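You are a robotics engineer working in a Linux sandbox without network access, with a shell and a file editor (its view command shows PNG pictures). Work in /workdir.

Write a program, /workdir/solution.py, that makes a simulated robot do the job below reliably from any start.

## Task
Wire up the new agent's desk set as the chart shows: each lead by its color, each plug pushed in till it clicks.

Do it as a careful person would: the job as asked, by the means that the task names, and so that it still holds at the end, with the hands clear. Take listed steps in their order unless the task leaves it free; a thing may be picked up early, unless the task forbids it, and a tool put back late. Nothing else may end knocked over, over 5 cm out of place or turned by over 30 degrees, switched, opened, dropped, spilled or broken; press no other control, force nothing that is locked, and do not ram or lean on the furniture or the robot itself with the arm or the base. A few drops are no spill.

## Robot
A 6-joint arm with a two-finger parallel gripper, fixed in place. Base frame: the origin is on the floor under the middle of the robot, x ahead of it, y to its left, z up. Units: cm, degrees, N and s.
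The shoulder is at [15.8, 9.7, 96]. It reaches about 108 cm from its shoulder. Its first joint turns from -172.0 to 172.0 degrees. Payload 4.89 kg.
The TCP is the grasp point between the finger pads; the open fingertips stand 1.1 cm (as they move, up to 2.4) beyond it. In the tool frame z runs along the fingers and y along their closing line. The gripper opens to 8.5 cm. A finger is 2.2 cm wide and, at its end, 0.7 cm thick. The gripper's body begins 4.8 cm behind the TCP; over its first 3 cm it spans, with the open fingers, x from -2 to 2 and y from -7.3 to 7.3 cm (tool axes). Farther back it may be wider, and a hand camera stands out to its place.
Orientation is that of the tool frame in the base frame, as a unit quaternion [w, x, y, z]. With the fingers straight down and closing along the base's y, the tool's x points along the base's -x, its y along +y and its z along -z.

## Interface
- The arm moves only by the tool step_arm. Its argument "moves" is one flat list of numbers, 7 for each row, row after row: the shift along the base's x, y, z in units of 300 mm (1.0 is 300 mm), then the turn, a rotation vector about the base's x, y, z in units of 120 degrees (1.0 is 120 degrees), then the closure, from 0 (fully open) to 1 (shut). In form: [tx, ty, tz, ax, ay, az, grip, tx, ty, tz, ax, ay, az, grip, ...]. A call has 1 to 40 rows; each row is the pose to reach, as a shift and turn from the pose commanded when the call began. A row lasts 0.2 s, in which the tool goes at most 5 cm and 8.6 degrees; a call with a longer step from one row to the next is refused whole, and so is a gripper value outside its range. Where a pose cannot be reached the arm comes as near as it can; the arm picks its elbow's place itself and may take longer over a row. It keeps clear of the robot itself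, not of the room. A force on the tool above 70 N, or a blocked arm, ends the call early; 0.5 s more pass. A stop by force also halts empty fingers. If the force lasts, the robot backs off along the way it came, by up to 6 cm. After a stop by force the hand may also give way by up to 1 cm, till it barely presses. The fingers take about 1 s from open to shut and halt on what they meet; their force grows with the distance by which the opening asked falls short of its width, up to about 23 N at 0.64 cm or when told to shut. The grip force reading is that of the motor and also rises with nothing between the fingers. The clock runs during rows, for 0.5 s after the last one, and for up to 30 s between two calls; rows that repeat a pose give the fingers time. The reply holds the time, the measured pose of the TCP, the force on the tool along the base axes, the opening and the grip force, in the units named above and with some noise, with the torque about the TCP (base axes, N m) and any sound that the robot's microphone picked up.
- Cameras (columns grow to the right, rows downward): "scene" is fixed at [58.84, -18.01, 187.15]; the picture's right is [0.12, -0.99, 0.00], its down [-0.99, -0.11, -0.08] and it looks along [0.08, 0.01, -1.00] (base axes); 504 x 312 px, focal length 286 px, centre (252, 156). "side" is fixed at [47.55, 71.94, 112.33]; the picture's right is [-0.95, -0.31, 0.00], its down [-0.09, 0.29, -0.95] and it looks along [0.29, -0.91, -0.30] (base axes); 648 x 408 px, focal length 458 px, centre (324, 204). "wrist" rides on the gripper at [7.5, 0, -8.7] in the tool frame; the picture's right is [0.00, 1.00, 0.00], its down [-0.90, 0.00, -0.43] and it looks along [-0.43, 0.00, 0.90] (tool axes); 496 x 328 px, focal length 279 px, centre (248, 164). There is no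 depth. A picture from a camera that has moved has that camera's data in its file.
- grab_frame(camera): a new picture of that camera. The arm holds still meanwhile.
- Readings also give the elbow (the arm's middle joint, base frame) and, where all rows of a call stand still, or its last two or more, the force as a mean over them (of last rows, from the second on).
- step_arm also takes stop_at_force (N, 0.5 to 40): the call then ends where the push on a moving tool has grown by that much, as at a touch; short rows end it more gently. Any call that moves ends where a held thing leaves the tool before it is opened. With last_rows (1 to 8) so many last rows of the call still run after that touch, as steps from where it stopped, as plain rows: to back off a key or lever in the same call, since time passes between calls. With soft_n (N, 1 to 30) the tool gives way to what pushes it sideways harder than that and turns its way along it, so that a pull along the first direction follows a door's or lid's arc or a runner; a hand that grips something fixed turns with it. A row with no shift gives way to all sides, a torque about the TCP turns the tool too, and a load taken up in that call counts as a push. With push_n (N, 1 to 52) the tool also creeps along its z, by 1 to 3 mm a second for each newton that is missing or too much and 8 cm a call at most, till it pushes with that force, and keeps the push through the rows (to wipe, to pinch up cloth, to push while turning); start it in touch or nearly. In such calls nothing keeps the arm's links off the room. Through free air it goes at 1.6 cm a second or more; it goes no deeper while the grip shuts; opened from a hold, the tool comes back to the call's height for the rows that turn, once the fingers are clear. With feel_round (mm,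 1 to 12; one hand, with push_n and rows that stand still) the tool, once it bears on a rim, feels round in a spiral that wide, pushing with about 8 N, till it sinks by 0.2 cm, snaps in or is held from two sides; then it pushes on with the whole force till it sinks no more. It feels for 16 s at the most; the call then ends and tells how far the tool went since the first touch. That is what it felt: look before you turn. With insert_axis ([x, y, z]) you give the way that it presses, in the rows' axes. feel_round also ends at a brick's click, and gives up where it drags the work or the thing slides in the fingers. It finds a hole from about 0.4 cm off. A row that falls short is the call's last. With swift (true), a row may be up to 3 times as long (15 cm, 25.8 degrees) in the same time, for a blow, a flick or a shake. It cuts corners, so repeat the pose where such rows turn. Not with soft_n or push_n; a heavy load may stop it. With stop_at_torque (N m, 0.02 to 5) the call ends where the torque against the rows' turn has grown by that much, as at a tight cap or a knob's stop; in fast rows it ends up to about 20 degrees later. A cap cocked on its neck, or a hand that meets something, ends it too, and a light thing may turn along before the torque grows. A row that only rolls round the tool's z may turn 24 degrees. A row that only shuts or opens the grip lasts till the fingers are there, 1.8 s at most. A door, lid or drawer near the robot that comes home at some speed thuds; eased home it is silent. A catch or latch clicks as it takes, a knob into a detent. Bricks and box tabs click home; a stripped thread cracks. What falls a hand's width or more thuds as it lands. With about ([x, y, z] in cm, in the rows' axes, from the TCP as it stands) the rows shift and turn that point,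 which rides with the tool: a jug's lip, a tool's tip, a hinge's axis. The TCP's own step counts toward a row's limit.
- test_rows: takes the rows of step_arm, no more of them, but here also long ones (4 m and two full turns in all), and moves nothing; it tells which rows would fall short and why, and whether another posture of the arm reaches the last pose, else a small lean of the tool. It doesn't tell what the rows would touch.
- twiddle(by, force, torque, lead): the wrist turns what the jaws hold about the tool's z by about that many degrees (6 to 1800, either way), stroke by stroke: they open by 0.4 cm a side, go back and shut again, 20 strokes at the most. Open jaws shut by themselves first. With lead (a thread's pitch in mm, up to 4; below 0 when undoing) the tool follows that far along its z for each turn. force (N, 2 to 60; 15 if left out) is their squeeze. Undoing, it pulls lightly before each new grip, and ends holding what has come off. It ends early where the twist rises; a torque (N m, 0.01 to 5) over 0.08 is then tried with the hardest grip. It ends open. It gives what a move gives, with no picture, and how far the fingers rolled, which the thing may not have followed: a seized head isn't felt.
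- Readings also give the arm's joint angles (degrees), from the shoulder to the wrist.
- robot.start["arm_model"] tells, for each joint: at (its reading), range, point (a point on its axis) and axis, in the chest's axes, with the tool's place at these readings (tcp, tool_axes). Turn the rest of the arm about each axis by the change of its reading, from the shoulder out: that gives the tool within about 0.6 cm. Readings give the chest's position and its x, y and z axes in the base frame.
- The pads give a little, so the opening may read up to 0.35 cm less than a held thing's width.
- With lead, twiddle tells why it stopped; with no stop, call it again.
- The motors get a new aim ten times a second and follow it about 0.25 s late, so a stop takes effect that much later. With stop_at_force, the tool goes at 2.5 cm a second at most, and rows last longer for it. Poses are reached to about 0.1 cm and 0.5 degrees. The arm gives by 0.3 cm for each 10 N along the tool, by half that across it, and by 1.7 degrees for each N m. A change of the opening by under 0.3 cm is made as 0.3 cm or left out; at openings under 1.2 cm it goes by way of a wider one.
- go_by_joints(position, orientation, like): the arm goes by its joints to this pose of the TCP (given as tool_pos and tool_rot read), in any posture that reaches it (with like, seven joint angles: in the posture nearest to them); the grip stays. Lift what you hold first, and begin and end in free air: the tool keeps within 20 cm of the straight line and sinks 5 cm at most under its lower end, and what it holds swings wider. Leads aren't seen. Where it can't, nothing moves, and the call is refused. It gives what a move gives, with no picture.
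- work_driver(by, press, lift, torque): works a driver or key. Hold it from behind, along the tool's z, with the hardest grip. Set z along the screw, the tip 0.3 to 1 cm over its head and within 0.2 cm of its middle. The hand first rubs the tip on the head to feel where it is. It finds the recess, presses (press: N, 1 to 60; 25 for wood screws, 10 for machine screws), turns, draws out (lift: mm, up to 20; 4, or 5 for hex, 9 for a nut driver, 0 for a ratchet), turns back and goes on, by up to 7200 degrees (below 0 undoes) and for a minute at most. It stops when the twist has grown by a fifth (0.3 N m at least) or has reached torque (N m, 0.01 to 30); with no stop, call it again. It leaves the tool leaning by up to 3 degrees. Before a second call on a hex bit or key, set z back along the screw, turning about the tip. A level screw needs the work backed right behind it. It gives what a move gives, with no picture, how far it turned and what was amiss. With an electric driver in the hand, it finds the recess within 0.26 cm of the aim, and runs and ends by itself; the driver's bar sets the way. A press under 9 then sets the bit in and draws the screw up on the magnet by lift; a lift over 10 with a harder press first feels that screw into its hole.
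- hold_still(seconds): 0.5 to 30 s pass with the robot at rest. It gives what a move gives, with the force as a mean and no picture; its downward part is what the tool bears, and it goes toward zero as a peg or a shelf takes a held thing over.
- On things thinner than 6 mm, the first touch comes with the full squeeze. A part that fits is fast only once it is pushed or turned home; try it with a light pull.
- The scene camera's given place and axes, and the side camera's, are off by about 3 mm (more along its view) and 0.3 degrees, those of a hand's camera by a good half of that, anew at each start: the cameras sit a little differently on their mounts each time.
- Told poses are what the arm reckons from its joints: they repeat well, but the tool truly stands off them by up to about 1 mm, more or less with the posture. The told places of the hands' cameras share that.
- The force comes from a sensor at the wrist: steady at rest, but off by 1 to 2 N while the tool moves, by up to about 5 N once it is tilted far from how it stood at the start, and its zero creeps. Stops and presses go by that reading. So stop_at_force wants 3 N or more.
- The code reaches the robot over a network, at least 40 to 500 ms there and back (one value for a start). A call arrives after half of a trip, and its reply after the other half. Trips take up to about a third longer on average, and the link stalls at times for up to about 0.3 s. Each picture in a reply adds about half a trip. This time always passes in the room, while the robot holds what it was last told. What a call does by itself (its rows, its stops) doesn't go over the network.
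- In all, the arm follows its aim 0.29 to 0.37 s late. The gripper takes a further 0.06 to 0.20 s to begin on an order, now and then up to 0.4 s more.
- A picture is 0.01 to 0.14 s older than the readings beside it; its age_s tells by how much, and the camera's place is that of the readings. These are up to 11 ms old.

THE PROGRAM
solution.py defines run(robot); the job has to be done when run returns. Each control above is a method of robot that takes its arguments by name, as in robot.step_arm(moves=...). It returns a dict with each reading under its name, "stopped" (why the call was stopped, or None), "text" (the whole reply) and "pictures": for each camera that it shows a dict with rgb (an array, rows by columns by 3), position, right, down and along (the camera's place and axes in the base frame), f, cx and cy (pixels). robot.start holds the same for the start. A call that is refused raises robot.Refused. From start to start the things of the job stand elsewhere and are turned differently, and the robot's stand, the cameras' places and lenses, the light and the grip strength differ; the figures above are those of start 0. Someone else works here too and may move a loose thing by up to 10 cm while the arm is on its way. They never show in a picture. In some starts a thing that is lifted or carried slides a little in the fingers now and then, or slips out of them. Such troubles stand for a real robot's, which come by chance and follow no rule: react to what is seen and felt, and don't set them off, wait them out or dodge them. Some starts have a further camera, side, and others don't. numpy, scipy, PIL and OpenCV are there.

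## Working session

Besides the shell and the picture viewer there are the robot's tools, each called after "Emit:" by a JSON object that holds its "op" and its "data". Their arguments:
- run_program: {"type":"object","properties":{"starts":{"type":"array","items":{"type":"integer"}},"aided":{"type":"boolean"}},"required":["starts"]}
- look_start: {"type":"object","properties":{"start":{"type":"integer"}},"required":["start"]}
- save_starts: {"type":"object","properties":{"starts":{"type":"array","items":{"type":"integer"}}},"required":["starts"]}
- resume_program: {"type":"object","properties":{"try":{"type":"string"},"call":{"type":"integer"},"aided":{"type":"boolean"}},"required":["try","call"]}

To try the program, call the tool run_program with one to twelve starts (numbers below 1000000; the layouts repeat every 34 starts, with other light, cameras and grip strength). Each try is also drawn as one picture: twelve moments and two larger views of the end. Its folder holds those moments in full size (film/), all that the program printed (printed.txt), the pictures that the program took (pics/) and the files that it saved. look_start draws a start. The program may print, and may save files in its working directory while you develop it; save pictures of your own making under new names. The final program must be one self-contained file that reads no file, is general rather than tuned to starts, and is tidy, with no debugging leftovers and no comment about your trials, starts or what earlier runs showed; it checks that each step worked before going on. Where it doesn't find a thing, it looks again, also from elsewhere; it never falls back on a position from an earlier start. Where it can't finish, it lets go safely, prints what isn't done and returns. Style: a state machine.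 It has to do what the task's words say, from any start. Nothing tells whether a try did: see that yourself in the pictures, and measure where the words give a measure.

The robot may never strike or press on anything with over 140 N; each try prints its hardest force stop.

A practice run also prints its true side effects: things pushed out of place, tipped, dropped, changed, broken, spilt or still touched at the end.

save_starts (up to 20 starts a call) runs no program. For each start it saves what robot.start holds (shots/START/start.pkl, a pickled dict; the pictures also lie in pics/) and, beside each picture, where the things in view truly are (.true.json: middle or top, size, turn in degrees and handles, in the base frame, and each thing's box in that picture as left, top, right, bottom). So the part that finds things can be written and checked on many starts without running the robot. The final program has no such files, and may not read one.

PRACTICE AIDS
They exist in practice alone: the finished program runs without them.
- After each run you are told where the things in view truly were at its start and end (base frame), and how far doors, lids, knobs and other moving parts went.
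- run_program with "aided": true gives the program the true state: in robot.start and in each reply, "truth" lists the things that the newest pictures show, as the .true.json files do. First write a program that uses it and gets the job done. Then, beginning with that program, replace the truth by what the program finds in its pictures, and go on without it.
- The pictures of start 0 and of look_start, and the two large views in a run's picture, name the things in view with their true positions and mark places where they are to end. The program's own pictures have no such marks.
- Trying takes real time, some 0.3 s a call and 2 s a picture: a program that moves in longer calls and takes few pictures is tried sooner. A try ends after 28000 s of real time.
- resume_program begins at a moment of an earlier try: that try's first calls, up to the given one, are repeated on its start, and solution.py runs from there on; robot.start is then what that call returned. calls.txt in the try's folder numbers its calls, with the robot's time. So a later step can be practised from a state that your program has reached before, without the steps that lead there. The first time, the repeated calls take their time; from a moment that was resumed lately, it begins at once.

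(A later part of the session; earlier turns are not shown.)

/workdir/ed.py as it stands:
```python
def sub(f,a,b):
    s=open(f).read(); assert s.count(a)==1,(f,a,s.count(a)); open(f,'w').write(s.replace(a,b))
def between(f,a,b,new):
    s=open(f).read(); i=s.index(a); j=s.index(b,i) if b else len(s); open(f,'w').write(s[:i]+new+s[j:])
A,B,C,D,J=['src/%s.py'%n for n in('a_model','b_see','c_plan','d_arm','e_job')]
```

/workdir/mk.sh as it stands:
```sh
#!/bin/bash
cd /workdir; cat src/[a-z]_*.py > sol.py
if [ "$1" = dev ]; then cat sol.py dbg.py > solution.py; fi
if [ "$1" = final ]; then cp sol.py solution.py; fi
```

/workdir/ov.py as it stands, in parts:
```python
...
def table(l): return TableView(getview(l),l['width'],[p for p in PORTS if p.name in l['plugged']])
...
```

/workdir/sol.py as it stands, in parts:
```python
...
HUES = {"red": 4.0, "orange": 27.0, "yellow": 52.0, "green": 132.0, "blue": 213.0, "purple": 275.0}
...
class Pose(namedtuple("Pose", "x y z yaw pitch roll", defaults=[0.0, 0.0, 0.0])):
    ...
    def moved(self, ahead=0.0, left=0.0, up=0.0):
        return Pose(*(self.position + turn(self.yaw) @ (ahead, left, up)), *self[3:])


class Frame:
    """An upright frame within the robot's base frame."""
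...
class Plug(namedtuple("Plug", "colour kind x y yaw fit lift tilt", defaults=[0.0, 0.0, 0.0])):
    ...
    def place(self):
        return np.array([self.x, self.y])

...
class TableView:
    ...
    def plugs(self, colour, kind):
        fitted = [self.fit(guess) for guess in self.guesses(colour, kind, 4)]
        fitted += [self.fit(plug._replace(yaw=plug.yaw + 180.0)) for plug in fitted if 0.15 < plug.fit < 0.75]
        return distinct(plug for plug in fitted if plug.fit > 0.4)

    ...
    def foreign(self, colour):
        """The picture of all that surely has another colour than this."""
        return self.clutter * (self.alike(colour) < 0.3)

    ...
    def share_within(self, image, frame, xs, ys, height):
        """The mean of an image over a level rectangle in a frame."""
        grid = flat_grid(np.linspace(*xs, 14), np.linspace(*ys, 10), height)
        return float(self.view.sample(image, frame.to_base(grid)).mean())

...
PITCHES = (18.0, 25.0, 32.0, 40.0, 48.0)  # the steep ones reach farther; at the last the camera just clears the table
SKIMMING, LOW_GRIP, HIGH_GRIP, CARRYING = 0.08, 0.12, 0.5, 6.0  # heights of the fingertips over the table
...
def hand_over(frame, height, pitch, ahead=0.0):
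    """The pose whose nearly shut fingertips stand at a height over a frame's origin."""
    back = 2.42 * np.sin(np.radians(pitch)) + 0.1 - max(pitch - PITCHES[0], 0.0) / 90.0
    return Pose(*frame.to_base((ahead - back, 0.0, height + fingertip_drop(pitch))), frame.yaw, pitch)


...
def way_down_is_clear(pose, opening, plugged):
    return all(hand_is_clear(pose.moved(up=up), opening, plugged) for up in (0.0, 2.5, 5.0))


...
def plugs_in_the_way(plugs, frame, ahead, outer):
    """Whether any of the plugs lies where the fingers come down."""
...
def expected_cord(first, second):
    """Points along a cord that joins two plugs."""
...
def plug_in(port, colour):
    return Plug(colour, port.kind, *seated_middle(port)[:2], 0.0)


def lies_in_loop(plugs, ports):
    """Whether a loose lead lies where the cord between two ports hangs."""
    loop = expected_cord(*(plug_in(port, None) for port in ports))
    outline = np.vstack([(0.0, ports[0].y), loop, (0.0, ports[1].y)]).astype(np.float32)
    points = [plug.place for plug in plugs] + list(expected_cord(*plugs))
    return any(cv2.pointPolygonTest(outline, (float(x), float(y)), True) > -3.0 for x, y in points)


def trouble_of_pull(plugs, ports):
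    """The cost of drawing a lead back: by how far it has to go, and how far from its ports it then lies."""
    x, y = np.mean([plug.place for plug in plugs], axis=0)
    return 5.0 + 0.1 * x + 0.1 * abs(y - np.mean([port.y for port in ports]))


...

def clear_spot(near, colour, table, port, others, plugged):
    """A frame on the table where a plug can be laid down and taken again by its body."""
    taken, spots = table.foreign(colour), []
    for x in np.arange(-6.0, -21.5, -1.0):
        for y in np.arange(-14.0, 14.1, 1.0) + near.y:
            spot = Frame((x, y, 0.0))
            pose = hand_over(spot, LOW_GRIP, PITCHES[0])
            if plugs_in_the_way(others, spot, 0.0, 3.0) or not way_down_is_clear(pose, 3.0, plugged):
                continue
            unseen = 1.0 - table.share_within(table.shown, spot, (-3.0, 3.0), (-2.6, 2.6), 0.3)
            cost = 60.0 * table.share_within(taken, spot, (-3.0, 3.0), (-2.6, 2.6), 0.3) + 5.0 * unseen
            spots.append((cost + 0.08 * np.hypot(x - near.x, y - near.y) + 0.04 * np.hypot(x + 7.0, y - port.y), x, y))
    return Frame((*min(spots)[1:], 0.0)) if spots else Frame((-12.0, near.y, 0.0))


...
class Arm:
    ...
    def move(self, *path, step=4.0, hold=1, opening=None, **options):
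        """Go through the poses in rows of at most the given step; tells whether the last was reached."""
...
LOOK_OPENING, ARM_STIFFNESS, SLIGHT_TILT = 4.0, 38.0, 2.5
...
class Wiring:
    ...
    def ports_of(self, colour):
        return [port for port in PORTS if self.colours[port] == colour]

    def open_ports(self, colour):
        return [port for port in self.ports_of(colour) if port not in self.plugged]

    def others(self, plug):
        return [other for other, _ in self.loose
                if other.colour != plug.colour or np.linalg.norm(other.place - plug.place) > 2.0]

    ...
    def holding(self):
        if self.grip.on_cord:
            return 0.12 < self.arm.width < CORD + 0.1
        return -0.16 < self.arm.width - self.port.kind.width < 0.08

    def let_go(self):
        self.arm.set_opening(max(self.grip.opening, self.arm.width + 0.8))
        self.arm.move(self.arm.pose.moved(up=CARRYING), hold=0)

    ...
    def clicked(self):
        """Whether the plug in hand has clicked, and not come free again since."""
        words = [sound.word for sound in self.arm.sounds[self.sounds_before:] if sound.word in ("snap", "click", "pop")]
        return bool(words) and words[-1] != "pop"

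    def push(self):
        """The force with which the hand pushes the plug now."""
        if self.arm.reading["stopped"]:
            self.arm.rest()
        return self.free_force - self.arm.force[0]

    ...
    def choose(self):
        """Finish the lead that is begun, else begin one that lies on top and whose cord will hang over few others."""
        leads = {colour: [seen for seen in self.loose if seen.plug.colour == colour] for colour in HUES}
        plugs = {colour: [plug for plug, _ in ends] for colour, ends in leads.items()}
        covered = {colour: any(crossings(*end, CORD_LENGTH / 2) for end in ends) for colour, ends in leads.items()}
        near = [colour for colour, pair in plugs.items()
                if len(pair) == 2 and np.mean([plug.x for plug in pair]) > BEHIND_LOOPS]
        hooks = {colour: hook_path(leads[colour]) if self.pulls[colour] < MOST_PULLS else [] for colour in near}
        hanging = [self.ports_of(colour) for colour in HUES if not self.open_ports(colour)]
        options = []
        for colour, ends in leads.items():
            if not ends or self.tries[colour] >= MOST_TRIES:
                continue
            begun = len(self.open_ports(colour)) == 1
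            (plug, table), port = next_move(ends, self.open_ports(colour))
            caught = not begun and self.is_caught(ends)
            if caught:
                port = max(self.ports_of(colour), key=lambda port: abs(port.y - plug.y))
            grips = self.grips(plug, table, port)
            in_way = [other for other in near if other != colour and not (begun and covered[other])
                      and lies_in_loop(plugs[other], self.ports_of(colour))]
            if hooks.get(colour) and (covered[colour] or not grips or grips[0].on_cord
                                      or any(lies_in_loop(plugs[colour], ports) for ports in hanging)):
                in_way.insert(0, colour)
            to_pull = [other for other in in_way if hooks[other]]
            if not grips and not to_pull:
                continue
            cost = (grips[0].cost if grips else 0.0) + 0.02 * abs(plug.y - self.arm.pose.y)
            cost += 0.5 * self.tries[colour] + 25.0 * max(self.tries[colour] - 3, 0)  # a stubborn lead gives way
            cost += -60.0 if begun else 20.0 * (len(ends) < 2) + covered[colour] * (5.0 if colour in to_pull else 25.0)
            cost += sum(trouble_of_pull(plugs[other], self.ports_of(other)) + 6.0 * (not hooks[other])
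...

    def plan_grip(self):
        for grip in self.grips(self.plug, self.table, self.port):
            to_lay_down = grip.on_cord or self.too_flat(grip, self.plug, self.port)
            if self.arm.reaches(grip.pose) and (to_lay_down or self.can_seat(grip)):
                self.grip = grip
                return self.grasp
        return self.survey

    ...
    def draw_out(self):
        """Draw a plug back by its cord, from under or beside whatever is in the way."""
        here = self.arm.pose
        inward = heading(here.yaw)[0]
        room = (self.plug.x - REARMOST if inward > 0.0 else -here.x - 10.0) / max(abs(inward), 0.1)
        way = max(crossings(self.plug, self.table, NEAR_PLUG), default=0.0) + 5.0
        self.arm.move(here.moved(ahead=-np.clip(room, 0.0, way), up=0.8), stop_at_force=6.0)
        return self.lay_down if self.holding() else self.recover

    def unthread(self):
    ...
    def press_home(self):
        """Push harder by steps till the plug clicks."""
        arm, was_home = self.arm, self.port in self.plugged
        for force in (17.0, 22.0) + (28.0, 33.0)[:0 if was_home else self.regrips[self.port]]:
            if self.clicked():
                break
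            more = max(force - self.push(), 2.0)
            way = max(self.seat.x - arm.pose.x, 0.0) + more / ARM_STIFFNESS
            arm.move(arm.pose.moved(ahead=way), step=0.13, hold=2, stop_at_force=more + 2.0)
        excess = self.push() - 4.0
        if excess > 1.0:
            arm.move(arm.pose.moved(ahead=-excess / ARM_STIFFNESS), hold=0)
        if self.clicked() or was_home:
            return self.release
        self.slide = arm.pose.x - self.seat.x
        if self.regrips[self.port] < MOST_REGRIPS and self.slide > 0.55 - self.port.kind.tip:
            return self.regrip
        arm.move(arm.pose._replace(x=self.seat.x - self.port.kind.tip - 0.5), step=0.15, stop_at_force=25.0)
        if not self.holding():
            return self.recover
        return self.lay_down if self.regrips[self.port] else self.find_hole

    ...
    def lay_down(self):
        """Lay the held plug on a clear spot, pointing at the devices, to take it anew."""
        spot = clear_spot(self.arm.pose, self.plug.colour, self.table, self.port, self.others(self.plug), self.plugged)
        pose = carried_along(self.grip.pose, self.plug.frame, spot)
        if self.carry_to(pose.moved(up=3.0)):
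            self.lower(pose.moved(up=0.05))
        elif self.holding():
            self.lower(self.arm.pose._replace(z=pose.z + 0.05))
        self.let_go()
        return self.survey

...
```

```bash
cd /workdir && for r in runs/0{10,11,12,13,14,18,27}_*; do grep -n -B1 -A7 ' 6.0 stopped' $r/printed.txt | cut -c1-170 | sed "s|^|${r#runs/} |" ; done | head -90; echo; grep -c 'draw_out' runs/0{13,14,18,27}_*/printed.txt | awk -F: '{s+=$2} END{print s}'
```

```text
027_start467998 229-929 #112 grasp [0.0s] tipz 0.11 w 0.32 
027_start467998 230:      call (-18.90 35.72 3.06) F (3.10 -0.40 0.30) w 0.32 6.0 stopped in row 2: the force on the tool changed by as much as was aske 
027_start467998 231-931 #112 draw_out [0.0s] 
027_start467998 232-      call (-19.47 34.89 3.49) F (-0.90 -0.60 0.00) w 0.32 7.0 stopped in row 2: the force on the tool changed by as much as was aske pop
027_start467998 233-940 #112 lay_down [0.4s] 
027_start467998 234-943 #113 survey [0.3s] gre(-16.6 38.1 55 f0.85)
027_start467998 235-943 #113 choose [0.1s] gre(-16.6 38.1 55 f0.85) -> headset amp PHONE then inspect
027_start467998 236-      TILT -8.0 lift 0.30 (-16.71 38.13) ['gre(-16.6 38.3 54 f0.92)', 'gre(-16.4 38.2 60 f0.88)'] None
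027_start467998 237-      TILT -6.1 lift 0.34 (-16.73 38.11) ['gre(-16.6 38.3 54 f0.92)', 'gre(-16.7 38.5 50 f0.87)'] None
027_start56239 212-711 #81 grasp [0.0s] tipz 0.05 w 0.27 
027_start56239 213:      call (-18.98 36.22 3.00) F (3.50 -0.50 0.50) w 0.27 6.0 stopped in row 2: the force on the tool changed by as much as was aske 
027_start56239 214-713 #81 draw_out [0.0s] 
027_start56239 215-      call (-19.53 35.77 3.19) F (1.70 -0.20 0.00) w 0.27 7.0 stopped in row 1: the force on the tool changed by as much as was aske 
027_start56239 216-722 #81 lay_down [0.5s] 
027_start56239 217-      call (-19.13 30.03 23.91) F (0.30 -0.50 -1.10) w 8.53 None  pop
027_start56239 218-724 #82 survey [0.3s] gre(-17.8 38.0 60 f0.87)
027_start56239 219-724 #82 choose [0.1s] gre(-17.8 38.0 60 f0.87) -> headset amp PHONE then inspect
027_start56239 220-      TILT -1.6 lift 0.19 (-17.89 37.95) ['gre(-17.8 38.1 59 f0.93)', 'gre(-17.7 38.1 60 f0.87)'] None

91
```

```bash
cd /workdir && cat > /tmp/e1.py <<'EOF'
from ed import *
between(C,'def lies_in_loop(','def trouble_of_pull','''def loop_between(ports):
    """The outline of the ground over which the cord between two ports hangs."""
    loop = expected_cord(*(plug_in(port, None) for port in ports))
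    return np.vstack([(0.0, ports[0].y), loop, (0.0, ports[1].y)]).astype(np.float32)


def in_loop(place, loop):
    return cv2.pointPolygonTest(loop, (float(place[0]), float(place[1])), True) > -3.0


def lies_in_loop(plugs, loop):
    """Whether a part of a loose lead lies in a loop."""
    return any(in_loop(place, loop) for place in [plug.place for plug in plugs] + list(expected_cord(*plugs)))


''')
between(C,'def clear_spot(',None,'''def clear_spot(near, colour, table, port, others, plugged, loops):
    """A frame on the table where a plug can be laid down and taken again by its body."""
    taken, spots = table.foreign(colour), []
    for x in np.arange(-6.0, -21.5, -1.0):
        for y in np.arange(-14.0, 14.1, 1.0) + near.y:
            spot = Frame((x, y, 0.0))
            pose = hand_over(spot, LOW_GRIP, PITCHES[0])
            if plugs_in_the_way(others, spot, 0.0, 3.0) or not way_down_is_clear(pose, 3.0, plugged):
                continue
            unseen = 1.0 - table.share_within(table.shown, spot, (-3.0, 3.0), (-2.6, 2.6), 0.3)
            cost = 60.0 * table.share_within(taken, spot, (-3.0, 3.0), (-2.6, 2.6), 0.3) + 5.0 * unseen
            cost += 1.2 * any(in_loop((x, y), loop) for loop in loops)
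            cost += 0.3 * max(abs(y - port.y) - max(abs(near.y - port.y), 8.0), 0.0)  # the cord may reach no farther
            spots.append((cost + 0.08 * np.hypot(x - near.x, y - near.y) + 0.04 * np.hypot(x + 7.0, y - port.y), x, y))
    return Frame((*min(spots)[1:], 0.0)) if spots else Frame((-12.0, near.y, 0.0))
''')
sub(J,'''    def others(self, plug):''','''    def hanging_loops(self):
        return [loop_between(self.ports_of(colour)) for colour in HUES if not self.open_ports(colour)]

    def others(self, plug):''')
sub(J,'''        hanging = [self.ports_of(colour) for colour in HUES if not self.open_ports(colour)]
        options = []
''','''        hanging, options = self.hanging_loops(), []
''')
sub(J,'lies_in_loop(plugs[other], self.ports_of(colour))]','lies_in_loop(plugs[other], loop_between(self.ports_of(colour)))]')
sub(J,'any(lies_in_loop(plugs[colour], ports) for ports in hanging)','any(lies_in_loop(plugs[colour], loop) for loop in hanging)')
sub(J,'''        spot = clear_spot(self.arm.pose, self.plug.colour, self.table, self.port, self.others(self.plug), self.plugged)
''','''        spot = clear_spot(self.arm.pose, self.plug.colour, self.table, self.port, self.others(self.plug), self.plugged,
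                          self.hanging_loops())
''')
sub(J,'''        self.arm.move(here.moved(ahead=-np.clip(room, 0.0, way), up=0.8), stop_at_force=6.0)
        return self.lay_down if self.holding() else self.recover
''','''        came_free = self.arm.move(here.moved(ahead=-np.clip(room, 0.0, way), up=0.8), stop_at_force=5.0)
        if not self.holding():
            return self.recover
        if came_free:
            return self.lay_down
        print(f"The {self.plug.colour} lead is caught; giving it slack and taking it another way.")
        self.arm.move(here.moved(up=0.2), step=1.0, stop_at_force=8.0)
        self.failed_grips.append(self.grip)
        self.let_go()
        return self.survey
''')
sub(J,'''        excess = self.push() - 4.0
''','''        if self.clicked() and self.push() < 2.0:  # the hand has given way, and may have drawn the plug back to its catch
            arm.move(arm.pose.moved(ahead=0.15 + (6.0 - self.push()) / ARM_STIFFNESS), step=0.13, hold=2)
        excess = self.push() - 4.0
''')
sub(J,'''    def plan_grip(self):
''','''    def plan_grip(self):
        """Pick the best grip that the arm reaches, on the table and at the port."""
''')
EOF
python /tmp/e1.py && ./mk.sh dev && awk 'length>120{print FILENAME": "FNR}' src/*.py; python -m pyflakes sol.py 2>&1 | head; grep -B3 -A12 'blu.*find_hole\|press_home' runs/027_start149378/printed.txt | grep -A8 'stopped' | cut -c1-170 | head -40
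```

```text
src/e_job.py: 429
python3.13: No module named pyflakes
      call (-23.26 32.26 2.51) F (0.20 -0.50 0.20) w 1.56 4.0 stopped in row 7: the force on the tool changed by as much as was aske 
      fingers 0.0 at z 0.07 -> z 0.07 w 0.32 F (-0.12 -0.61 0.14)
186 #27 grasp [0.0s] tipz 0.07 w 0.32 
189 #27 draw_out [0.0s] 
203 #27 lay_down [0.4s] 
212 #30 survey [2.0s] ora(-6.1 -22.2 18 f0.87) ora(-8.6 -17.0 23 f0.85) yel(-4.8 6.9 -12 f0.83) yel(-3.5 12.8 -6 f0.77) gre(-21.0 29.7 0 f0.89) gre(-22.0 35.5 7 f0.87) bl
212 #30 choose [0.6s] gre(-21.0 29.7 0 f0.89) -> phone AMP then inspect
--
251 #33 find_hole [0.0s] 
--
      call (-18.14 2.42 2.40) F (0.30 -1.00 1.00) w 0.0 4.0 stopped in row 8: the force on the tool changed by as much as was aske 
340 #41 make_room [0.0s] blu(-8.2 -5.7 -25 f0.87) blu(-5.6 -0.2 -24 f0.87) end (-38.09 3.70) survey
346 #43 survey [1.3s] ora(-6.1 -22.2 18 f0.87) ora(-8.6 -17.0 23 f0.84) yel(-4.7 7.0 -11 f0.83) yel(-3.4 12.9 -5 f0.78) blu(-22.0 -1.6 -10 f0.88) blu(-20.4 3.8 -9 f0.82) 
346 #43 choose [0.5s] yel(-4.7 7.0 -11 f0.83) -> computer LAN then inspect
      TILT 4.0 lift 0.12 (-4.93 6.93) ['yel(-4.8 6.9 -13 f0.93)', 'yel(-4.8 6.8 -15 f0.83)'] None
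      TILT 0.3 lift 0.08 (-4.90 6.93) ['yel(-4.8 6.9 -13 f0.93)', 'yel(-4.7 6.9 -13 f0.81)'] None
357 #46 inspect [0.1s] yel(-4.8 6.9 -13 f0.93) -> computer LAN grip (-5.67 7.11 2.76 -12.87 18.00) cord=False open 2.7 cost 0.0
      fingers 1.3 at z 0.15 -> z 0.14 w 1.52 F (0.15 0.32 0.36)
      fingers 0.0 at z 0.14 -> z 0.14 w 1.52 F (0.54 -0.07 0.74)
--
      call (-2.34 15.04 5.47) F (6.00 -1.80 -0.20) w 1.48 13.179850284297254 stopped in row 8: the force on the tool changed by as much as was aske snap
      call (-2.35 15.04 5.46) F (4.17 -0.93 -0.13) w 1.48 None  
484 #57 press_home [0.0s] 
487 #57 release [0.0s] 
493 #59 survey [1.0s] ora(-6.1 -22.2 18 f0.87) ora(-8.6 -17.0 23 f0.85) blu(-20.5 -1.9 -84 f0.87) pur(-2.7 -27.2 -9 f0.88) pur(-4.6 -33.1 -9 f0.83)
493 #59 choose [0.3s] blu(-20.5 -1.9 -84 f0.87) -> outlet DATA then inspect
      TILT 1.1 lift 0.02 (-20.57 -2.08) ['blu(-20.6 -2.1 -84 f0.86)', 'blu(-20.6 -2.0 -84 f0.91)'] None
502 #61 inspect [0.1s] blu(-20.6 -2.1 -84 f0.86) -> outlet DATA grip (-20.66 -1.25 2.76 -83.67 18.00) cord=False open 2.7 cost 0.0
      fingers 1.3 at z 0.17 -> z 0.18 w 1.48 F (1.00 -0.21 -0.38)
--
      call (-2.37 -36.73 5.62) F (-14.21 3.35 0.98) w 1.68 7.590873117939987 stopped in row 7: the force on the tool changed by as much as was aske snap
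      call (-2.37 -36.73 5.61) F (-0.71 0.48 0.02) w 1.68 None  
576 #66 press_home [0.0s] 
578 #66 release [0.0s] 
581 #67 survey [0.4s] ora(-9.4 -17.7 38 f0.84) pur(-2.5 -27.2 -10 f0.88) pur(-2.6 -33.3 -5 f0.85)
581 #67 choose [0.3s] ora(-9.4 -17.7 38 f0.84) -> computer USB 2 then inspect
      TILT -0.6 lift -0.05 (-9.47 -17.71) ['ora(-9.5 -17.7 38 f0.89)', 'ora(-9.5 -17.7 38 f0.87)'] None
589 #69 inspect [0.1s] ora(-9.5 -17.7 38 f0.89) -> computer USB 2 grip (-10.17 -18.25 2.76 37.77 18.00) cord=False open 2.9 cost 0.0
      fingers 1.5 at z 0.10 -> z 0.09 w 1.72 F (-0.42 -0.74 0.82)
--
```

```bash
cd /workdir && python - <<'EOF'
from ed import *
sub(J,"# the hand has given way, and may have drawn the plug back to its catch","# in giving way, the hand may have drawn the plug back a little")
EOF
./mk.sh dev && awk 'length>120{print FILENAME": "FNR}' src/*.py; python -c "
import random; random.seed(11)
for want in (1,21,22,2,3,14,13,5,30,8,17,26):
    while True:
        n=random.randrange(100000,999999)
        if n%34==want: print(n,end=' '); break
print(); print([n%34 for n in (56239,467998,149378,202376,115834,648958)])"
```

```text
588269 719665 323872 297536 306139 232540 767087 243241 931800 755318 500905 459162 
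[3, 22, 16, 8, 30, 0]
```

Emit:
{"op": "run_program", "data": {"starts": [56239,467998,588269,719665,323872,297536,306139,232540,767087,243241,931800,755318]}}

```text
start 56239: the program ran to its end; ended at 762 s after 484 calls; force stops 0; side effects: none; picture: runs/028_start56239/film.png
truly, at the start (base frame, cm): red lead middle [59.3, -19.0, 74.3]; red plug middle [70.3, -15.2, 74.5], turned -86.0 degrees; red plug middle [70.7, -21.2, 74.5], turned -86.0 degrees; green lead middle [61.6, 1.0, 74.3]; green plug middle [72.2, 5.5, 74.5], turned -82.0 degrees; green plug middle [73.1, -0.4, 74.5], turned -82.0 degrees; blue lead middle [57.0, -44.5, 74.3]; blue plug middle [66.9, -38.5, 74.6], turned -74.0 degrees; blue plug middle [68.6, -44.2, 74.6], turned -74.0 degrees; yellow lead middle [62.1, -30.4, 74.3]; yellow plug middle [73.5, -28.2, 74.6], turned -94.0 degrees; yellow plug middle [73.0, -34.2, 74.6], turned -94.0 degrees; purple lead middle [52.9, -69.7, 74.3]; purple plug middle [60.9, -61.7, 74.5], turned -61.0 degrees; purple plug middle [63.9, -66.9, 74.5], turned -61.0 degrees; orange lead middle [58.1, -53.7, 74.3]
truly, at the end (base frame, cm): red lead middle [69.3, 2.7, 75.8]; red plug middle [80.3, 6.5, 77.3], turned -90.0 degrees; red plug middle [80.4, -1.3, 77.3], turned -90.0 degrees; green lead middle [69.4, -11.2, 75.7]; green plug middle [80.4, -6.7, 77.3], turned -90.0 degrees; green plug middle [80.3, -14.5, 77.3], turned -90.0 degrees; blue lead middle [69.7, -27.9, 75.7]; blue plug middle [80.3, -20.5, 77.3], turned -90.0 degrees; blue plug middle [80.3, -35.5, 77.3], turned -90.0 degrees; yellow lead middle [70.0, -35.3, 75.7]; yellow plug middle [80.3, -26.5, 77.3], turned -90.0 degrees; yellow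 plug middle [80.3, -44.0, 77.3], turned -90.0 degrees; purple lead middle [69.6, -56.9, 75.8]; purple plug middle [80.1, -50.0, 77.3], turned -90.0 degrees; purple plug middle [80.1, -63.8, 77.3], turned -90.0 degrees; orange lead middle [69.8, -64.1, 75.9]
                                                                                                                                                                                                                                                                                                                                                                                                                                                                                                                                                                                                                                                                                                                                                                                                                                                                                                                                                                                                                                                                                                                                                                                                                                                                                                                                                                                                                                                                                                                                                                                                                                                                                                                                                                                                                                                                                                                                                                                                                                                                                                                                                                                                                             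                                                                                                                                                                                                                                 
SUMMARY t=762 plugged 12 {'make_room': 3, 'inspect': 13, 'grasp': 13, 'draw_out': 1, 'carry': 12, 'find_hole': 12, 'lay_down': 1} []

start 467998: the program ran to its end; ended at 1027 s after 610 calls; force stops 0; side effects: none; picture: runs/028_start467998/film.png
truly, at the start (base frame, cm): red lead middle [61.8, 0.0, 74.3]; red plug middle [71.5, 6.4, 74.5], turned -72.0 degrees; red plug middle [73.3, 0.7, 74.5], turned -72.0 degrees; green lead middle [49.2, 10.3, 74.3]; green plug middle [60.8, 9.2, 74.5], turned -110.0 degrees; green plug middle [58.7, 3.6, 74.6], turned -110.0 degrees; blue lead middle [54.6, -17.7, 74.5]; blue plug middle [66.0, -19.7, 74.7], turned -115.0 degrees; blue plug middle [63.5, -25.1, 74.6], turned -115.0 degrees; yellow lead middle [58.1, -12.4, 74.3]; yellow plug middle [68.0, -6.5, 74.6], turned -74.0 degrees; yellow plug middle [69.7, -12.3, 74.6], turned -74.0 degrees; purple lead middle [58.7, -57.6, 74.3]; purple plug middle [69.9, -55.9, 74.5], turned -97.0 degrees; purple plug middle [69.2, -61.9, 74.5], turned -97.0 degrees; orange lead middle [54.2, -36.2, 74.3]
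truly, at the end (base frame, cm): red lead middle [64.3, 17.5, 75.8]; red plug middle [75.3, 21.5, 77.3], turned -90.0 degrees; red plug middle [75.3, 13.7, 77.3], turned -90.0 degrees; green lead middle [64.4, 3.9, 75.7]; green plug middle [75.3, 8.3, 77.3], turned -90.0 degrees; green plug middle [75.3, 0.5, 77.3], turned -90.0 degrees; blue lead middle [64.7, -12.9, 75.8]; blue plug middle [75.3, -5.5, 77.3], turned -90.0 degrees; blue plug middle [75.3, -20.5, 77.3], turned -90.0 degrees; yellow lead middle [65.0, -20.3, 75.7]; yellow plug middle [75.3, -11.5, 77.3], turned -90.0 degrees; yellow plug middle [75.3, -29.0, 77.3], turned -90.0 degrees; purple lead middle [64.6, -41.9, 75.7]; purple plug middle [75.1, -35.0, 77.3], turned -90.0 degrees; purple plug middle [75.1, -48.8, 77.3], turned -90.0 degrees; orange lead middle [64.8, -49.1, 75.8]
                                                                                                                                                                                                                                                                                                                                                                                                                                                                                                                                                                                                                                                                                                                                                                                                                                                                                                                                                                                                                                                                                                                                                                                                                                                                                                                                                                                                                                                                                                                                                                                             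                                                                                                                                                                                                                                                                                                                                                                                                                                                                                                                                                                                                                                                                                                                                                                                                                                                                
SUMMARY t=1027 plugged 12 {'make_room': 3, 'inspect': 15, 'grasp': 15, 'draw_out': 3, 'carry': 12, 'find_hole': 12, 'lay_down': 3} []

start 588269: the program ran to its end; ended at 832 s after 563 calls; force stops 0; side effects: none; picture: runs/028_start588269/film.png
truly, at the start (base frame, cm): red lead middle [61.9, -6.4, 74.4]; red plug middle [73.1, -3.5, 74.6], turned -88.0 degrees; red plug middle [73.1, -9.4, 74.5], turned -91.0 degrees; green lead middle [62.0, -0.6, 74.4]; green plug middle [71.5, 6.1, 74.5], turned -70.0 degrees; green plug middle [73.6, 0.5, 74.5], turned -71.0 degrees; blue lead middle [49.0, -32.4, 74.4]; blue plug middle [58.4, -25.5, 74.6], turned -70.0 degrees; blue plug middle [60.5, -31.3, 74.8], turned -69.0 degrees; yellow lead middle [55.4, -22.3, 74.3]; yellow plug middle [63.4, -14.2, 74.6], turned -57.0 degrees; yellow plug middle [66.6, -19.2, 74.6], turned -57.0 degrees; purple lead middle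 [48.2, -62.0, 74.3]; purple plug middle [55.6, -53.4, 74.5], turned -56.0 degrees; purple plug middle [59.0, -58.4, 74.5], turned -56.0 degrees; orange lead middle [55.9, -34.3, 74.3]
truly, at the end (base frame, cm): red lead middle [64.3, 12.4, 75.8]; red plug middle [75.3, 16.5, 77.3], turned -90.0 degrees; red plug middle [75.3, 8.7, 77.3], turned -90.0 degrees; green lead middle [64.4, -1.5, 76.0]; green plug middle [75.3, -4.5, 77.3], turned 90.0 degrees; green plug middle [75.3, 3.3, 77.3], turned 90.0 degrees; blue lead middle [64.7, -18.0, 75.7]; blue plug middle [75.3, -10.5, 77.3], turned -90.0 degrees; blue plug middle [75.3, -25.5, 77.3], turned -90.0 degrees; yellow lead middle [65.0, -25.1, 75.7]; yellow plug middle [75.3, -16.5, 77.3], turned -90.0 degrees; yellow plug middle [75.3, -34.0, 77.3], turned -90.0 degrees; purple lead middle [64.6, -46.9, 75.7]; purple plug middle [75.1, -40.0, 77.3], turned -90.0 degrees; purple plug middle [75.1, -53.8, 77.3], turned -90.0 degrees; orange lead middle [64.8, -54.1, 75.8]
                                                                                                                                                                                                                                                                                                                                                                                                                                                                                                                                                                                                                                                                                                                                                                                                                                                                                                                                                                                                                                                                                                                                                                                                                                                                                                                                                                                                    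                                                                                                                                                                                                                                                                                                                                                                                                                                                                                                                                                                                                                                                                                                                                                                                                                                                                                                                                                                                                                                             
SUMMARY t=832 plugged 12 {'make_room': 3, 'inspect': 13, 'grasp': 13, 'draw_out': 1, 'carry': 12, 'find_hole': 12, 'regrip': 1, 'lay_down': 1} []

start 719665: the program ran to its end; ended at 1339 s after 810 calls; force stops 0; side effects: none; picture: runs/028_start719665/film.png
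truly, at the start (base frame, cm): red lead middle [61.6, 1.3, 74.4]; red plug middle [73.7, 3.8, 74.5], turned -92.0 degrees; red plug middle [71.9, -2.0, 74.5], turned -91.0 degrees; green lead middle [50.8, 8.8, 74.3]; green plug middle [62.4, 8.7, 74.5], turned -105.0 degrees; green plug middle [60.8, 3.0, 74.6], turned -108.0 degrees; blue lead middle [62.0, -19.8, 74.3]; blue plug middle [73.3, -22.5, 74.6], turned -119.0 degrees; blue plug middle [70.4, -27.8, 74.6], turned -119.0 degrees; yellow lead middle [57.1, -4.9, 74.4]; yellow plug middle [67.8, -5.8, 74.7], turned -115.0 degrees; yellow plug middle [67.3, -11.7, 74.6], turned -112.0 degrees; purple lead middle [60.6, -57.0, 74.3]; purple plug middle [68.1, -48.4, 74.5], turned -56.0 degrees; purple plug middle [71.4, -53.3, 74.5], turned -56.0 degrees; orange lead middle [54.8, -42.5, 74.3]
truly, at the end (base frame, cm): red lead middle [64.9, 16.6, 75.8]; red plug middle [75.4, 21.5, 77.3], turned -90.0 degrees; red plug middle [75.3, 13.7, 77.3], turned -90.0 degrees; green lead middle [64.3, 4.5, 75.8]; green plug middle [75.3, 8.3, 77.3], turned -90.0 degrees; green plug middle [75.3, 0.5, 77.3], turned -90.0 degrees; blue lead middle [64.9, -13.6, 75.9]; blue plug middle [75.3, -5.5, 77.3], turned -90.0 degrees; blue plug middle [75.3, -20.5, 77.3], turned -90.0 degrees; yellow lead middle [66.0, -17.5, 75.9]; yellow plug middle [75.3, -11.5, 77.3], turned -90.0 degrees; yellow plug middle [75.3, -29.0, 77.3], turned -90.0 degrees; purple lead middle [64.6, -41.9, 75.7]; purple plug middle [75.1, -35.0, 77.3], turned -90.0 degrees; purple plug middle [75.1, -48.8, 77.3], turned -90.0 degrees; orange lead middle [65.2, -49.4, 75.8]
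                                                                                                                                                                                                                                                                                                                                                                                                                                                                                                                                                                                                                                                                                                                                                                                                                                                                                                                                                                                                                                                                                                                                                                                                                                                                                                                                                                                                                                                                                                                                                                                                                                                                                                                                                                                                                                                                                                                                                                                                                                                                                                                                                                                                                                                                                                                                                                                                                             
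SUMMARY t=1338 plugged 12 {'make_room': 4, 'inspect': 25, 'grasp': 25, 'draw_out': 3, 'carry': 14, 'find_hole': 13, 'regrip': 5, 'lay_down': 4, 'recover': 1} ['pop']

start 323872: the program ran to its end; ended at 1304 s after 666 calls; force stops 0; side effects: none; picture: runs/028_start323872/film.png
truly, at the start (base frame, cm): red lead middle [61.8, 0.0, 74.3]; red plug middle [71.5, 6.4, 74.5], turned -72.0 degrees; red plug middle [73.3, 0.7, 74.5], turned -72.0 degrees; green lead middle [49.2, 10.3, 74.3]; green plug middle [60.8, 9.2, 74.5], turned -110.0 degrees; green plug middle [58.7, 3.6, 74.6], turned -110.0 degrees; blue lead middle [54.6, -17.7, 74.5]; blue plug middle [66.0, -19.7, 74.7], turned -115.0 degrees; blue plug middle [63.5, -25.1, 74.6], turned -115.0 degrees; yellow lead middle [58.1, -12.4, 74.3]; yellow plug middle [68.0, -6.5, 74.6], turned -74.0 degrees; yellow plug middle [69.7, -12.3, 74.6], turned -74.0 degrees; purple lead middle [58.7, -57.6, 74.3]; purple plug middle [69.9, -55.9, 74.5], turned -97.0 degrees; purple plug middle [69.2, -61.9, 74.5], turned -97.0 degrees; orange lead middle [54.2, -36.2, 74.3]
truly, at the end (base frame, cm): red lead middle [64.3, 17.5, 75.7]; red plug middle [75.3, 21.5, 77.3], turned -90.0 degrees; red plug middle [75.3, 13.7, 77.3], turned -90.0 degrees; green lead middle [64.4, 3.9, 75.8]; green plug middle [75.3, 8.3, 77.3], turned -90.0 degrees; green plug middle [75.3, 0.5, 77.3], turned -90.0 degrees; blue lead middle [64.7, -12.9, 75.7]; blue plug middle [75.3, -5.5, 77.3], turned -90.0 degrees; blue plug middle [75.3, -20.5, 77.3], turned -90.0 degrees; yellow lead middle [64.9, -20.2, 75.8]; yellow plug middle [75.3, -11.5, 77.3], turned -90.0 degrees; yellow plug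 middle [75.3, -29.0, 77.3], turned -90.0 degrees; purple lead middle [64.6, -41.8, 75.7]; purple plug middle [75.1, -35.0, 77.3], turned -90.0 degrees; purple plug middle [75.1, -48.8, 77.3], turned -90.0 degrees; orange lead middle [64.8, -49.1, 75.8]
                                                                                                                                                                                                                                                                                                                                                                                                                                                                                                                                                                                                                                                                                                                                                                                                                                                                                                                                                                                                                                                                                                                                                                                                                                                                                                                                                                                                                                                                                                                                                                                                                                                                                                                                                                                                                                                                                                                                                                                                                                                                                                                                                                                                                                  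                                                                                                                                                                                                                           
SUMMARY t=1304 plugged 12 {'make_room': 3, 'inspect': 16, 'grasp': 15, 'draw_out': 3, 'carry': 12, 'find_hole': 12, 'lay_down': 3} []

start 297536: the program ran to its end; ended at 806 s after 499 calls; force stops 0; side effects: none; picture: runs/028_start297536/film.png
truly, at the start (base frame, cm): red lead middle [62.1, 2.9, 74.3]; red plug middle [73.7, 3.1, 74.5], turned -104.0 degrees; red plug middle [72.3, -2.7, 74.5], turned -104.0 degrees; green lead middle [63.2, 22.9, 74.3]; green plug middle [74.4, 20.0, 74.5], turned -119.0 degrees; green plug middle [71.5, 14.8, 74.5], turned -119.0 degrees; blue lead middle [54.9, -29.0, 74.3]; blue plug middle [65.1, -23.6, 74.7], turned -77.0 degrees; blue plug middle [66.5, -29.4, 74.6], turned -77.0 degrees; yellow lead middle [65.6, -23.9, 74.3]; yellow plug middle [72.9, -14.9, 74.6], turned -54.0 degrees; yellow plug middle [76.4, -19.7, 74.6], turned -54.0 degrees; purple lead middle [55.4, -58.6, 74.3]; purple plug middle [63.3, -50.5, 74.5], turned -60.0 degrees; purple plug middle [66.3, -55.7, 74.5], turned -60.0 degrees; orange lead middle [60.4, -36.9, 74.3]
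truly, at the end (base frame, cm): red lead middle [69.4, 13.6, 75.7]; red plug middle [80.3, 16.5, 77.3], turned -90.0 degrees; red plug middle [80.4, 8.7, 77.3], turned -90.0 degrees; green lead middle [69.3, -0.2, 75.8]; green plug middle [80.3, 3.3, 77.3], turned -90.0 degrees; green plug middle [80.3, -4.5, 77.3], turned -90.0 degrees; blue lead middle [69.8, -17.6, 75.8]; blue plug middle [80.3, -10.5, 77.3], turned -90.0 degrees; blue plug middle [80.3, -25.5, 77.3], turned -90.0 degrees; yellow lead middle [69.9, -25.3, 75.7]; yellow plug middle [80.3, -16.5, 77.3], turned -89.0 degrees; yellow plug middle [80.3, -34.0, 77.3], turned -90.0 degrees; purple lead middle [69.6, -46.9, 75.9]; purple plug middle [80.1, -40.0, 77.3], turned -90.0 degrees; purple plug middle [80.1, -53.8, 77.4], turned -90.0 degrees; orange lead middle [69.8, -54.1, 75.8]
                                                                                                                                                                                                                                                                                                                                                                                                                                                                                                                                                                                                                                                                                                                                                                                                                                                                                                                                                                                                                                                                                                                                                                                                                                                                                                                                                                                                                                                                                                                                                                                           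                                                                                                                                                                                                                                                                                                                                                                                                                                                                                                                                                                                                                                                                                                                                                                                                                                                                   
SUMMARY t=806 plugged 12 {'make_room': 4, 'inspect': 14, 'grasp': 14, 'draw_out': 2, 'carry': 12, 'find_hole': 12, 'lay_down': 2} []

start 306139: the program ran to its end; ended at 855 s after 546 calls; force stops 0; side effects: none; picture: runs/028_start306139/film.png
truly, at the start (base frame, cm): red lead middle [59.3, -19.0, 74.3]; red plug middle [70.3, -15.2, 74.5], turned -86.0 degrees; red plug middle [70.7, -21.2, 74.5], turned -86.0 degrees; green lead middle [61.6, 0.9, 74.3]; green plug middle [72.2, 5.5, 74.5], turned -82.0 degrees; green plug middle [73.1, -0.4, 74.5], turned -82.0 degrees; blue lead middle [57.0, -44.5, 74.3]; blue plug middle [66.9, -38.5, 74.6], turned -74.0 degrees; blue plug middle [68.6, -44.2, 74.6], turned -74.0 degrees; yellow lead middle [62.1, -30.4, 74.3]; yellow plug middle [73.4, -28.2, 74.6], turned -94.0 degrees; yellow plug middle [73.0, -34.2, 74.6], turned -94.0 degrees; purple lead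 middle [52.8, -69.7, 74.3]; purple plug middle [60.9, -61.7, 74.5], turned -61.0 degrees; purple plug middle [63.8, -66.9, 74.5], turned -61.0 degrees; orange lead middle [58.1, -53.7, 74.3]
truly, at the end (base frame, cm): red lead middle [69.3, 2.6, 75.8]; red plug middle [80.3, 6.5, 77.3], turned -90.0 degrees; red plug middle [80.3, -1.3, 77.3], turned -90.0 degrees; green lead middle [69.3, -11.1, 75.8]; green plug middle [80.3, -6.7, 77.3], turned -90.0 degrees; green plug middle [80.3, -14.5, 77.3], turned -90.0 degrees; blue lead middle [69.6, -28.0, 75.8]; blue plug middle [80.3, -20.6, 77.3], turned -90.0 degrees; blue plug middle [80.2, -35.5, 77.3], turned -90.0 degrees; yellow lead middle [70.0, -35.3, 75.7]; yellow plug middle [80.3, -26.5, 77.3], turned -90.0 degrees; yellow plug middle [80.3, -44.0, 77.3], turned -90.0 degrees; purple lead middle [69.6, -56.9, 75.7]; purple plug middle [80.1, -50.0, 77.3], turned -90.0 degrees; purple plug middle [80.1, -63.9, 77.3], turned -90.0 degrees; orange lead middle [69.8, -64.2, 75.9]
                                                                                                                                                                                                                                                                                                                                                                                                                                                                                                                                                                                                                                                                                                                                                                                                                                                                                                                                                                                                                                                                                                                                                                                                                                                                                                                                                                                         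                                                                                                                                                                                                                                                                                                                                                                                                                                                                                                                                                                                                                                                                                                                                                                                                                                                                                                                                                                                                                                                                        
SUMMARY t=855 plugged 12 {'make_room': 3, 'inspect': 13, 'grasp': 13, 'carry': 13, 'find_hole': 14, 'regrip': 1, 'recover': 1} []

start 232540: the program ran to its end; ended at 1006 s after 574 calls; force stops 0; side effects: none; picture: runs/028_start232540/film.png
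truly, at the start (base frame, cm): red lead middle [58.8, -5.8, 74.3]; red plug middle [68.3, 0.9, 74.5], turned -70.0 degrees; red plug middle [70.4, -4.7, 74.5], turned -70.0 degrees; green lead middle [47.1, 12.8, 74.3]; green plug middle [58.5, 10.9, 74.5], turned -115.0 degrees; green plug middle [56.0, 5.4, 74.5], turned -115.0 degrees; blue lead middle [60.3, -19.4, 74.4]; blue plug middle [70.3, -25.0, 74.7], turned -132.0 degrees; blue plug middle [66.5, -29.2, 74.7], turned -132.0 degrees; yellow lead middle [61.0, -21.3, 74.4]; yellow plug middle [69.7, -13.7, 74.7], turned -64.0 degrees; yellow plug middle [72.3, -19.1, 74.6], turned -65.0 degrees; purple lead middle [53.1, -61.6, 74.3]; purple plug middle [60.2, -52.7, 74.5], turned -54.0 degrees; purple plug middle [63.7, -57.5, 74.5], turned -54.0 degrees; orange lead middle [56.8, -48.5, 74.3]
truly, at the end (base frame, cm): red lead middle [64.3, 12.6, 75.8]; red plug middle [75.3, 16.5, 77.3], turned -90.0 degrees; red plug middle [75.3, 8.7, 77.3], turned -90.0 degrees; green lead middle [64.4, -1.0, 75.8]; green plug middle [75.3, 3.3, 77.3], turned -90.0 degrees; green plug middle [75.3, -4.5, 77.3], turned -90.0 degrees; blue lead middle [64.9, -17.3, 75.7]; blue plug middle [75.3, -10.5, 77.3], turned -90.0 degrees; blue plug middle [75.3, -25.5, 77.3], turned -90.0 degrees; yellow lead middle [65.0, -25.2, 75.7]; yellow plug middle [75.3, -16.5, 77.3], turned -89.0 degrees; yellow plug middle [75.3, -34.0, 77.3], turned -90.0 degrees; purple lead middle [64.6, -46.9, 75.7]; purple plug middle [75.1, -40.0, 77.3], turned -90.0 degrees; purple plug middle [75.1, -53.8, 77.2], turned -90.0 degrees; orange lead middle [64.8, -54.1, 75.7]
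                                                                                                                                                                                                                                                                                                                                                                                                                                                                                                                                                                                                                                                                                                                                                                                                                                                                                                                                                                                                                                                                                                                                                                                                                                                                                                                                                                                                                                                                                                                                                                                                                                                                                                                                                                                                                                                                                                                                                                                                                                                                                                                                                                                                                                                                                                                                                                                                                                                
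SUMMARY t=1006 plugged 12 {'make_room': 5, 'inspect': 14, 'grasp': 14, 'draw_out': 2, 'carry': 12, 'find_hole': 12, 'regrip': 1, 'lay_down': 2} []

start 767087: the program ran to its end; ended at 864 s after 495 calls; force stops 0; side effects: none; picture: runs/028_start767087/film.png
truly, at the start (base frame, cm): red lead middle [61.4, -1.7, 74.3]; red plug middle [70.8, 4.6, 74.5], turned -70.0 degrees; red plug middle [73.2, -0.9, 74.5], turned -75.0 degrees; green lead middle [66.6, 17.1, 74.3]; green plug middle [75.1, 24.9, 74.5], turned -63.0 degrees; green plug middle [77.9, 19.6, 74.5], turned -63.0 degrees; blue lead middle [64.3, -25.7, 74.5]; blue plug middle [75.6, -22.6, 74.6], turned -90.0 degrees; blue plug middle [75.4, -28.6, 74.6], turned -89.0 degrees; yellow lead middle [67.7, -13.4, 74.3]; yellow plug middle [79.6, -11.7, 74.6], turned -92.0 degrees; yellow plug middle [77.9, -16.5, 74.6], turned -91.0 degrees; purple lead middle [57.1, -45.3, 74.3]; purple plug middle [68.4, -45.5, 74.5], turned -107.0 degrees; purple plug middle [66.7, -51.3, 74.5], turned -107.0 degrees; orange lead middle [61.5, -33.3, 74.4]
truly, at the end (base frame, cm): red lead middle [74.3, 17.6, 75.8]; red plug middle [85.4, 21.5, 77.3], turned -90.0 degrees; red plug middle [85.3, 13.7, 77.3], turned -90.0 degrees; green lead middle [74.3, 4.4, 75.7]; green plug middle [85.3, 8.3, 77.3], turned -90.0 degrees; green plug middle [85.3, 0.5, 77.3], turned -90.0 degrees; blue lead middle [74.9, -13.5, 75.8]; blue plug middle [85.3, -5.6, 77.3], turned -90.0 degrees; blue plug middle [85.3, -20.6, 77.3], turned -90.0 degrees; yellow lead middle [75.0, -20.3, 75.7]; yellow plug middle [85.3, -11.6, 77.3], turned -90.0 degrees; yellow plug middle [85.3, -29.1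, 77.3], turned -90.0 degrees; purple lead middle [74.8, -41.3, 75.8]; purple plug middle [85.1, -35.0, 77.3], turned -90.0 degrees; purple plug middle [85.1, -48.9, 77.3], turned -90.0 degrees; orange lead middle [74.8, -49.0, 75.6]
                                                                                                                                                                                                                                                                                                                                                                                                                                                                                                                                                                                                                                                                                                                                                                                                                                                                                                                                                                                                                                                                                                                                                                                                                                                                                                                                                                                                                                                                                                                                                                                                                                                                                                                                                                                                                                                                                                                                                                                                                                                                                                                                                                                                                                                      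                                                                                                                                                                                         
SUMMARY t=864 plugged 12 {'make_room': 2, 'inspect': 14, 'grasp': 14, 'draw_out': 2, 'unthread': 1, 'carry': 12, 'find_hole': 12, 'lay_down': 2} []

start 243241: the program ran to its end; ended at 790 s after 454 calls; force stops 0; side effects: none; picture: runs/028_start243241/film.png
truly, at the start (base frame, cm): red lead middle [45.1, -10.8, 74.3]; red plug middle [56.6, -9.5, 74.5], turned -98.0 degrees; red plug middle [55.8, -15.4, 74.6], turned -98.0 degrees; green lead middle [50.0, 11.1, 74.3]; green plug middle [61.4, 8.9, 74.5], turned -116.0 degrees; green plug middle [58.7, 3.5, 74.5], turned -116.0 degrees; blue lead middle [52.3, -29.9, 74.3]; blue plug middle [63.8, -28.9, 74.6], turned -100.0 degrees; blue plug middle [62.7, -34.8, 74.6], turned -100.0 degrees; yellow lead middle [56.0, -17.8, 74.3]; yellow plug middle [67.2, -13.5, 74.6], turned -106.0 degrees; yellow plug middle [65.6, -19.3, 74.6], turned -106.0 degrees; purple lead middle [52.3, -62.3, 74.3]; purple plug middle [63.4, -59.7, 74.5], turned -93.0 degrees; purple plug middle [63.1, -65.7, 74.5], turned -93.0 degrees; orange lead middle [45.6, -45.0, 74.3]
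truly, at the end (base frame, cm): red lead middle [59.3, 7.5, 75.8]; red plug middle [70.4, 11.5, 77.3], turned -90.0 degrees; red plug middle [70.3, 3.7, 77.3], turned -90.0 degrees; green lead middle [59.3, -5.7, 75.8]; green plug middle [70.3, -1.7, 77.3], turned -90.0 degrees; green plug middle [70.3, -9.5, 77.3], turned -90.0 degrees; blue lead middle [59.7, -22.9, 75.8]; blue plug middle [70.3, -15.5, 77.3], turned -90.0 degrees; blue plug middle [70.3, -30.5, 77.3], turned -90.0 degrees; yellow lead middle [60.6, -32.0, 75.8]; yellow plug middle [70.3, -21.5, 77.3], turned -90.0 degrees; yellow plug middle [70.3, -39.0, 77.3], turned -90.0 degrees; purple lead middle [59.6, -51.9, 75.8]; purple plug middle [70.1, -45.1, 77.3], turned -90.0 degrees; purple plug middle [70.1, -58.8, 77.3], turned -90.0 degrees; orange lead middle [59.8, -59.2, 75.9]
                                                                                                                                                                                                                                                                                                                                                                                                                                                                                                                                                                                                                                                                                                                                                                                                                                                                                                                                                                                                                                                                                                                                                                                                                                                                                                                                                                                                                                                                                                                                                                                           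                                                                                                                                                                                                                                                                                                                                                                                                                                                                                                                                                                                                                                                                                                                                                                                                                                                                                                 
SUMMARY t=790 plugged 12 {'make_room': 3, 'inspect': 12, 'grasp': 12, 'carry': 12, 'find_hole': 12} []

start 931800: the program ran to its end; ended at 855 s after 483 calls; force stops 0; side effects: none; picture: runs/028_start931800/film.png
truly, at the start (base frame, cm): red lead middle [60.2, -1.4, 74.3]; red plug middle [71.8, -1.3, 74.5], turned -104.0 degrees; red plug middle [70.3, -7.1, 74.5], turned -104.0 degrees; green lead middle [60.9, 11.8, 74.3]; green plug middle [70.9, 17.7, 74.5], turned -75.0 degrees; green plug middle [72.5, 11.9, 74.5], turned -75.0 degrees; blue lead middle [50.9, -22.3, 74.4]; blue plug middle [62.5, -22.7, 74.6], turned -107.0 degrees; blue plug middle [60.6, -28.5, 74.7], turned -107.0 degrees; yellow lead middle [61.4, -19.4, 74.3]; yellow plug middle [70.1, -16.7, 74.6], turned -60.0 degrees; yellow plug middle [73.1, -21.9, 74.6], turned -60.0 degrees; purple lead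 middle [57.7, -46.3, 74.3]; purple plug middle [69.0, -46.9, 74.5], turned -109.0 degrees; purple plug middle [67.1, -52.6, 74.5], turned -109.0 degrees; orange lead middle [56.6, -31.4, 74.3]
truly, at the end (base frame, cm): red lead middle [64.3, 17.7, 75.8]; red plug middle [75.3, 21.5, 77.3], turned -90.0 degrees; red plug middle [75.3, 13.7, 77.3], turned -90.0 degrees; green lead middle [64.4, 3.7, 75.7]; green plug middle [75.3, 8.3, 77.3], turned -90.0 degrees; green plug middle [75.3, 0.5, 77.3], turned -90.0 degrees; blue lead middle [64.7, -12.9, 75.8]; blue plug middle [75.3, -5.5, 77.3], turned -90.0 degrees; blue plug middle [75.3, -20.5, 77.3], turned -90.0 degrees; yellow lead middle [65.6, -18.3, 75.7]; yellow plug middle [75.3, -11.5, 77.3], turned -90.0 degrees; yellow plug middle [75.3, -29.0, 77.3], turned -90.0 degrees; purple lead middle [64.6, -41.9, 75.8]; purple plug middle [75.1, -35.0, 77.3], turned -90.0 degrees; purple plug middle [75.1, -48.8, 77.3], turned -90.0 degrees; orange lead middle [64.8, -49.1, 75.7]
                                                                                                                                                                                                                                                                                                                                                                                                                                                                                                                                                                                                                                                                                                                                                                                                                                                                                                                                                                                                                                                                                                                                                                                                                                                                                                                                                                                           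                                                                                                                                                                                                                                                                                                                                                                                                                                                                                                                                                                                                                                                                                                                                                                                                                                                                                                                                                                                                                                                                   
SUMMARY t=855 plugged 12 {'make_room': 3, 'inspect': 13, 'grasp': 13, 'draw_out': 1, 'carry': 12, 'find_hole': 12, 'lay_down': 1} []

start 755318: the program ran to its end; ended at 846 s after 500 calls; force stops 0; side effects: none; picture: runs/028_start755318/film.png
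truly, at the start (base frame, cm): red lead middle [50.4, -10.1, 74.3]; red plug middle [61.5, -13.4, 74.5], turned -122.0 degrees; red plug middle [58.4, -18.5, 74.5], turned -122.0 degrees; green lead middle [53.1, 6.3, 74.3]; green plug middle [64.6, 8.1, 74.5], turned -96.0 degrees; green plug middle [64.0, 2.2, 74.5], turned -96.0 degrees; blue lead middle [54.4, -31.5, 74.4]; blue plug middle [65.4, -35.1, 74.6], turned -124.0 degrees; blue plug middle [62.2, -40.2, 74.6], turned -123.0 degrees; yellow lead middle [55.3, -23.7, 74.3]; yellow plug middle [67.1, -22.3, 74.6], turned -95.0 degrees; yellow plug middle [65.6, -27.7, 74.6], turned -97.0 degrees; purple lead middle [57.3, -67.4, 74.3]; purple plug middle [68.5, -65.2, 74.5], turned -94.0 degrees; purple plug middle [68.0, -71.2, 74.5], turned -94.0 degrees; orange lead middle [53.0, -44.3, 74.3]
truly, at the end (base frame, cm): red lead middle [59.3, 2.7, 75.8]; red plug middle [70.3, 6.5, 77.3], turned -90.0 degrees; red plug middle [70.3, -1.3, 77.3], turned -90.0 degrees; green lead middle [59.3, -10.6, 75.8]; green plug middle [70.4, -6.7, 77.3], turned -90.0 degrees; green plug middle [70.3, -14.5, 77.3], turned -90.0 degrees; blue lead middle [59.7, -27.9, 75.8]; blue plug middle [70.3, -20.5, 77.3], turned -90.0 degrees; blue plug middle [70.3, -35.5, 77.3], turned -90.0 degrees; yellow lead middle [60.0, -35.3, 75.7]; yellow plug middle [70.3, -26.5, 77.3], turned -90.0 degrees; yellow plug middle [70.3, -44.0, 77.3], turned -90.0 degrees; purple lead middle [59.6, -56.9, 75.7]; purple plug middle [70.1, -50.0, 77.3], turned -90.0 degrees; purple plug middle [70.1, -63.8, 77.3], turned -90.0 degrees; orange lead middle [59.8, -64.1, 75.8]
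                                                                                                                                                                                                                                                                                                                                                                                                                                                                                                                                                                                                                                                                                                                                                                                                                                                                                                                                                                                                                                                                                                                                                                                                                                                                                                                                                                                                                                                                                                                                                                                                                                                                                                                                                                                                                                                                                                                                                                                                                                                                                                                                                                                                                                                                                                                                                                                                                                                              
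SUMMARY t=846 plugged 12 {'make_room': 3, 'inspect': 14, 'grasp': 14, 'draw_out': 2, 'carry': 12, 'find_hole': 12, 'lay_down': 2} []
```

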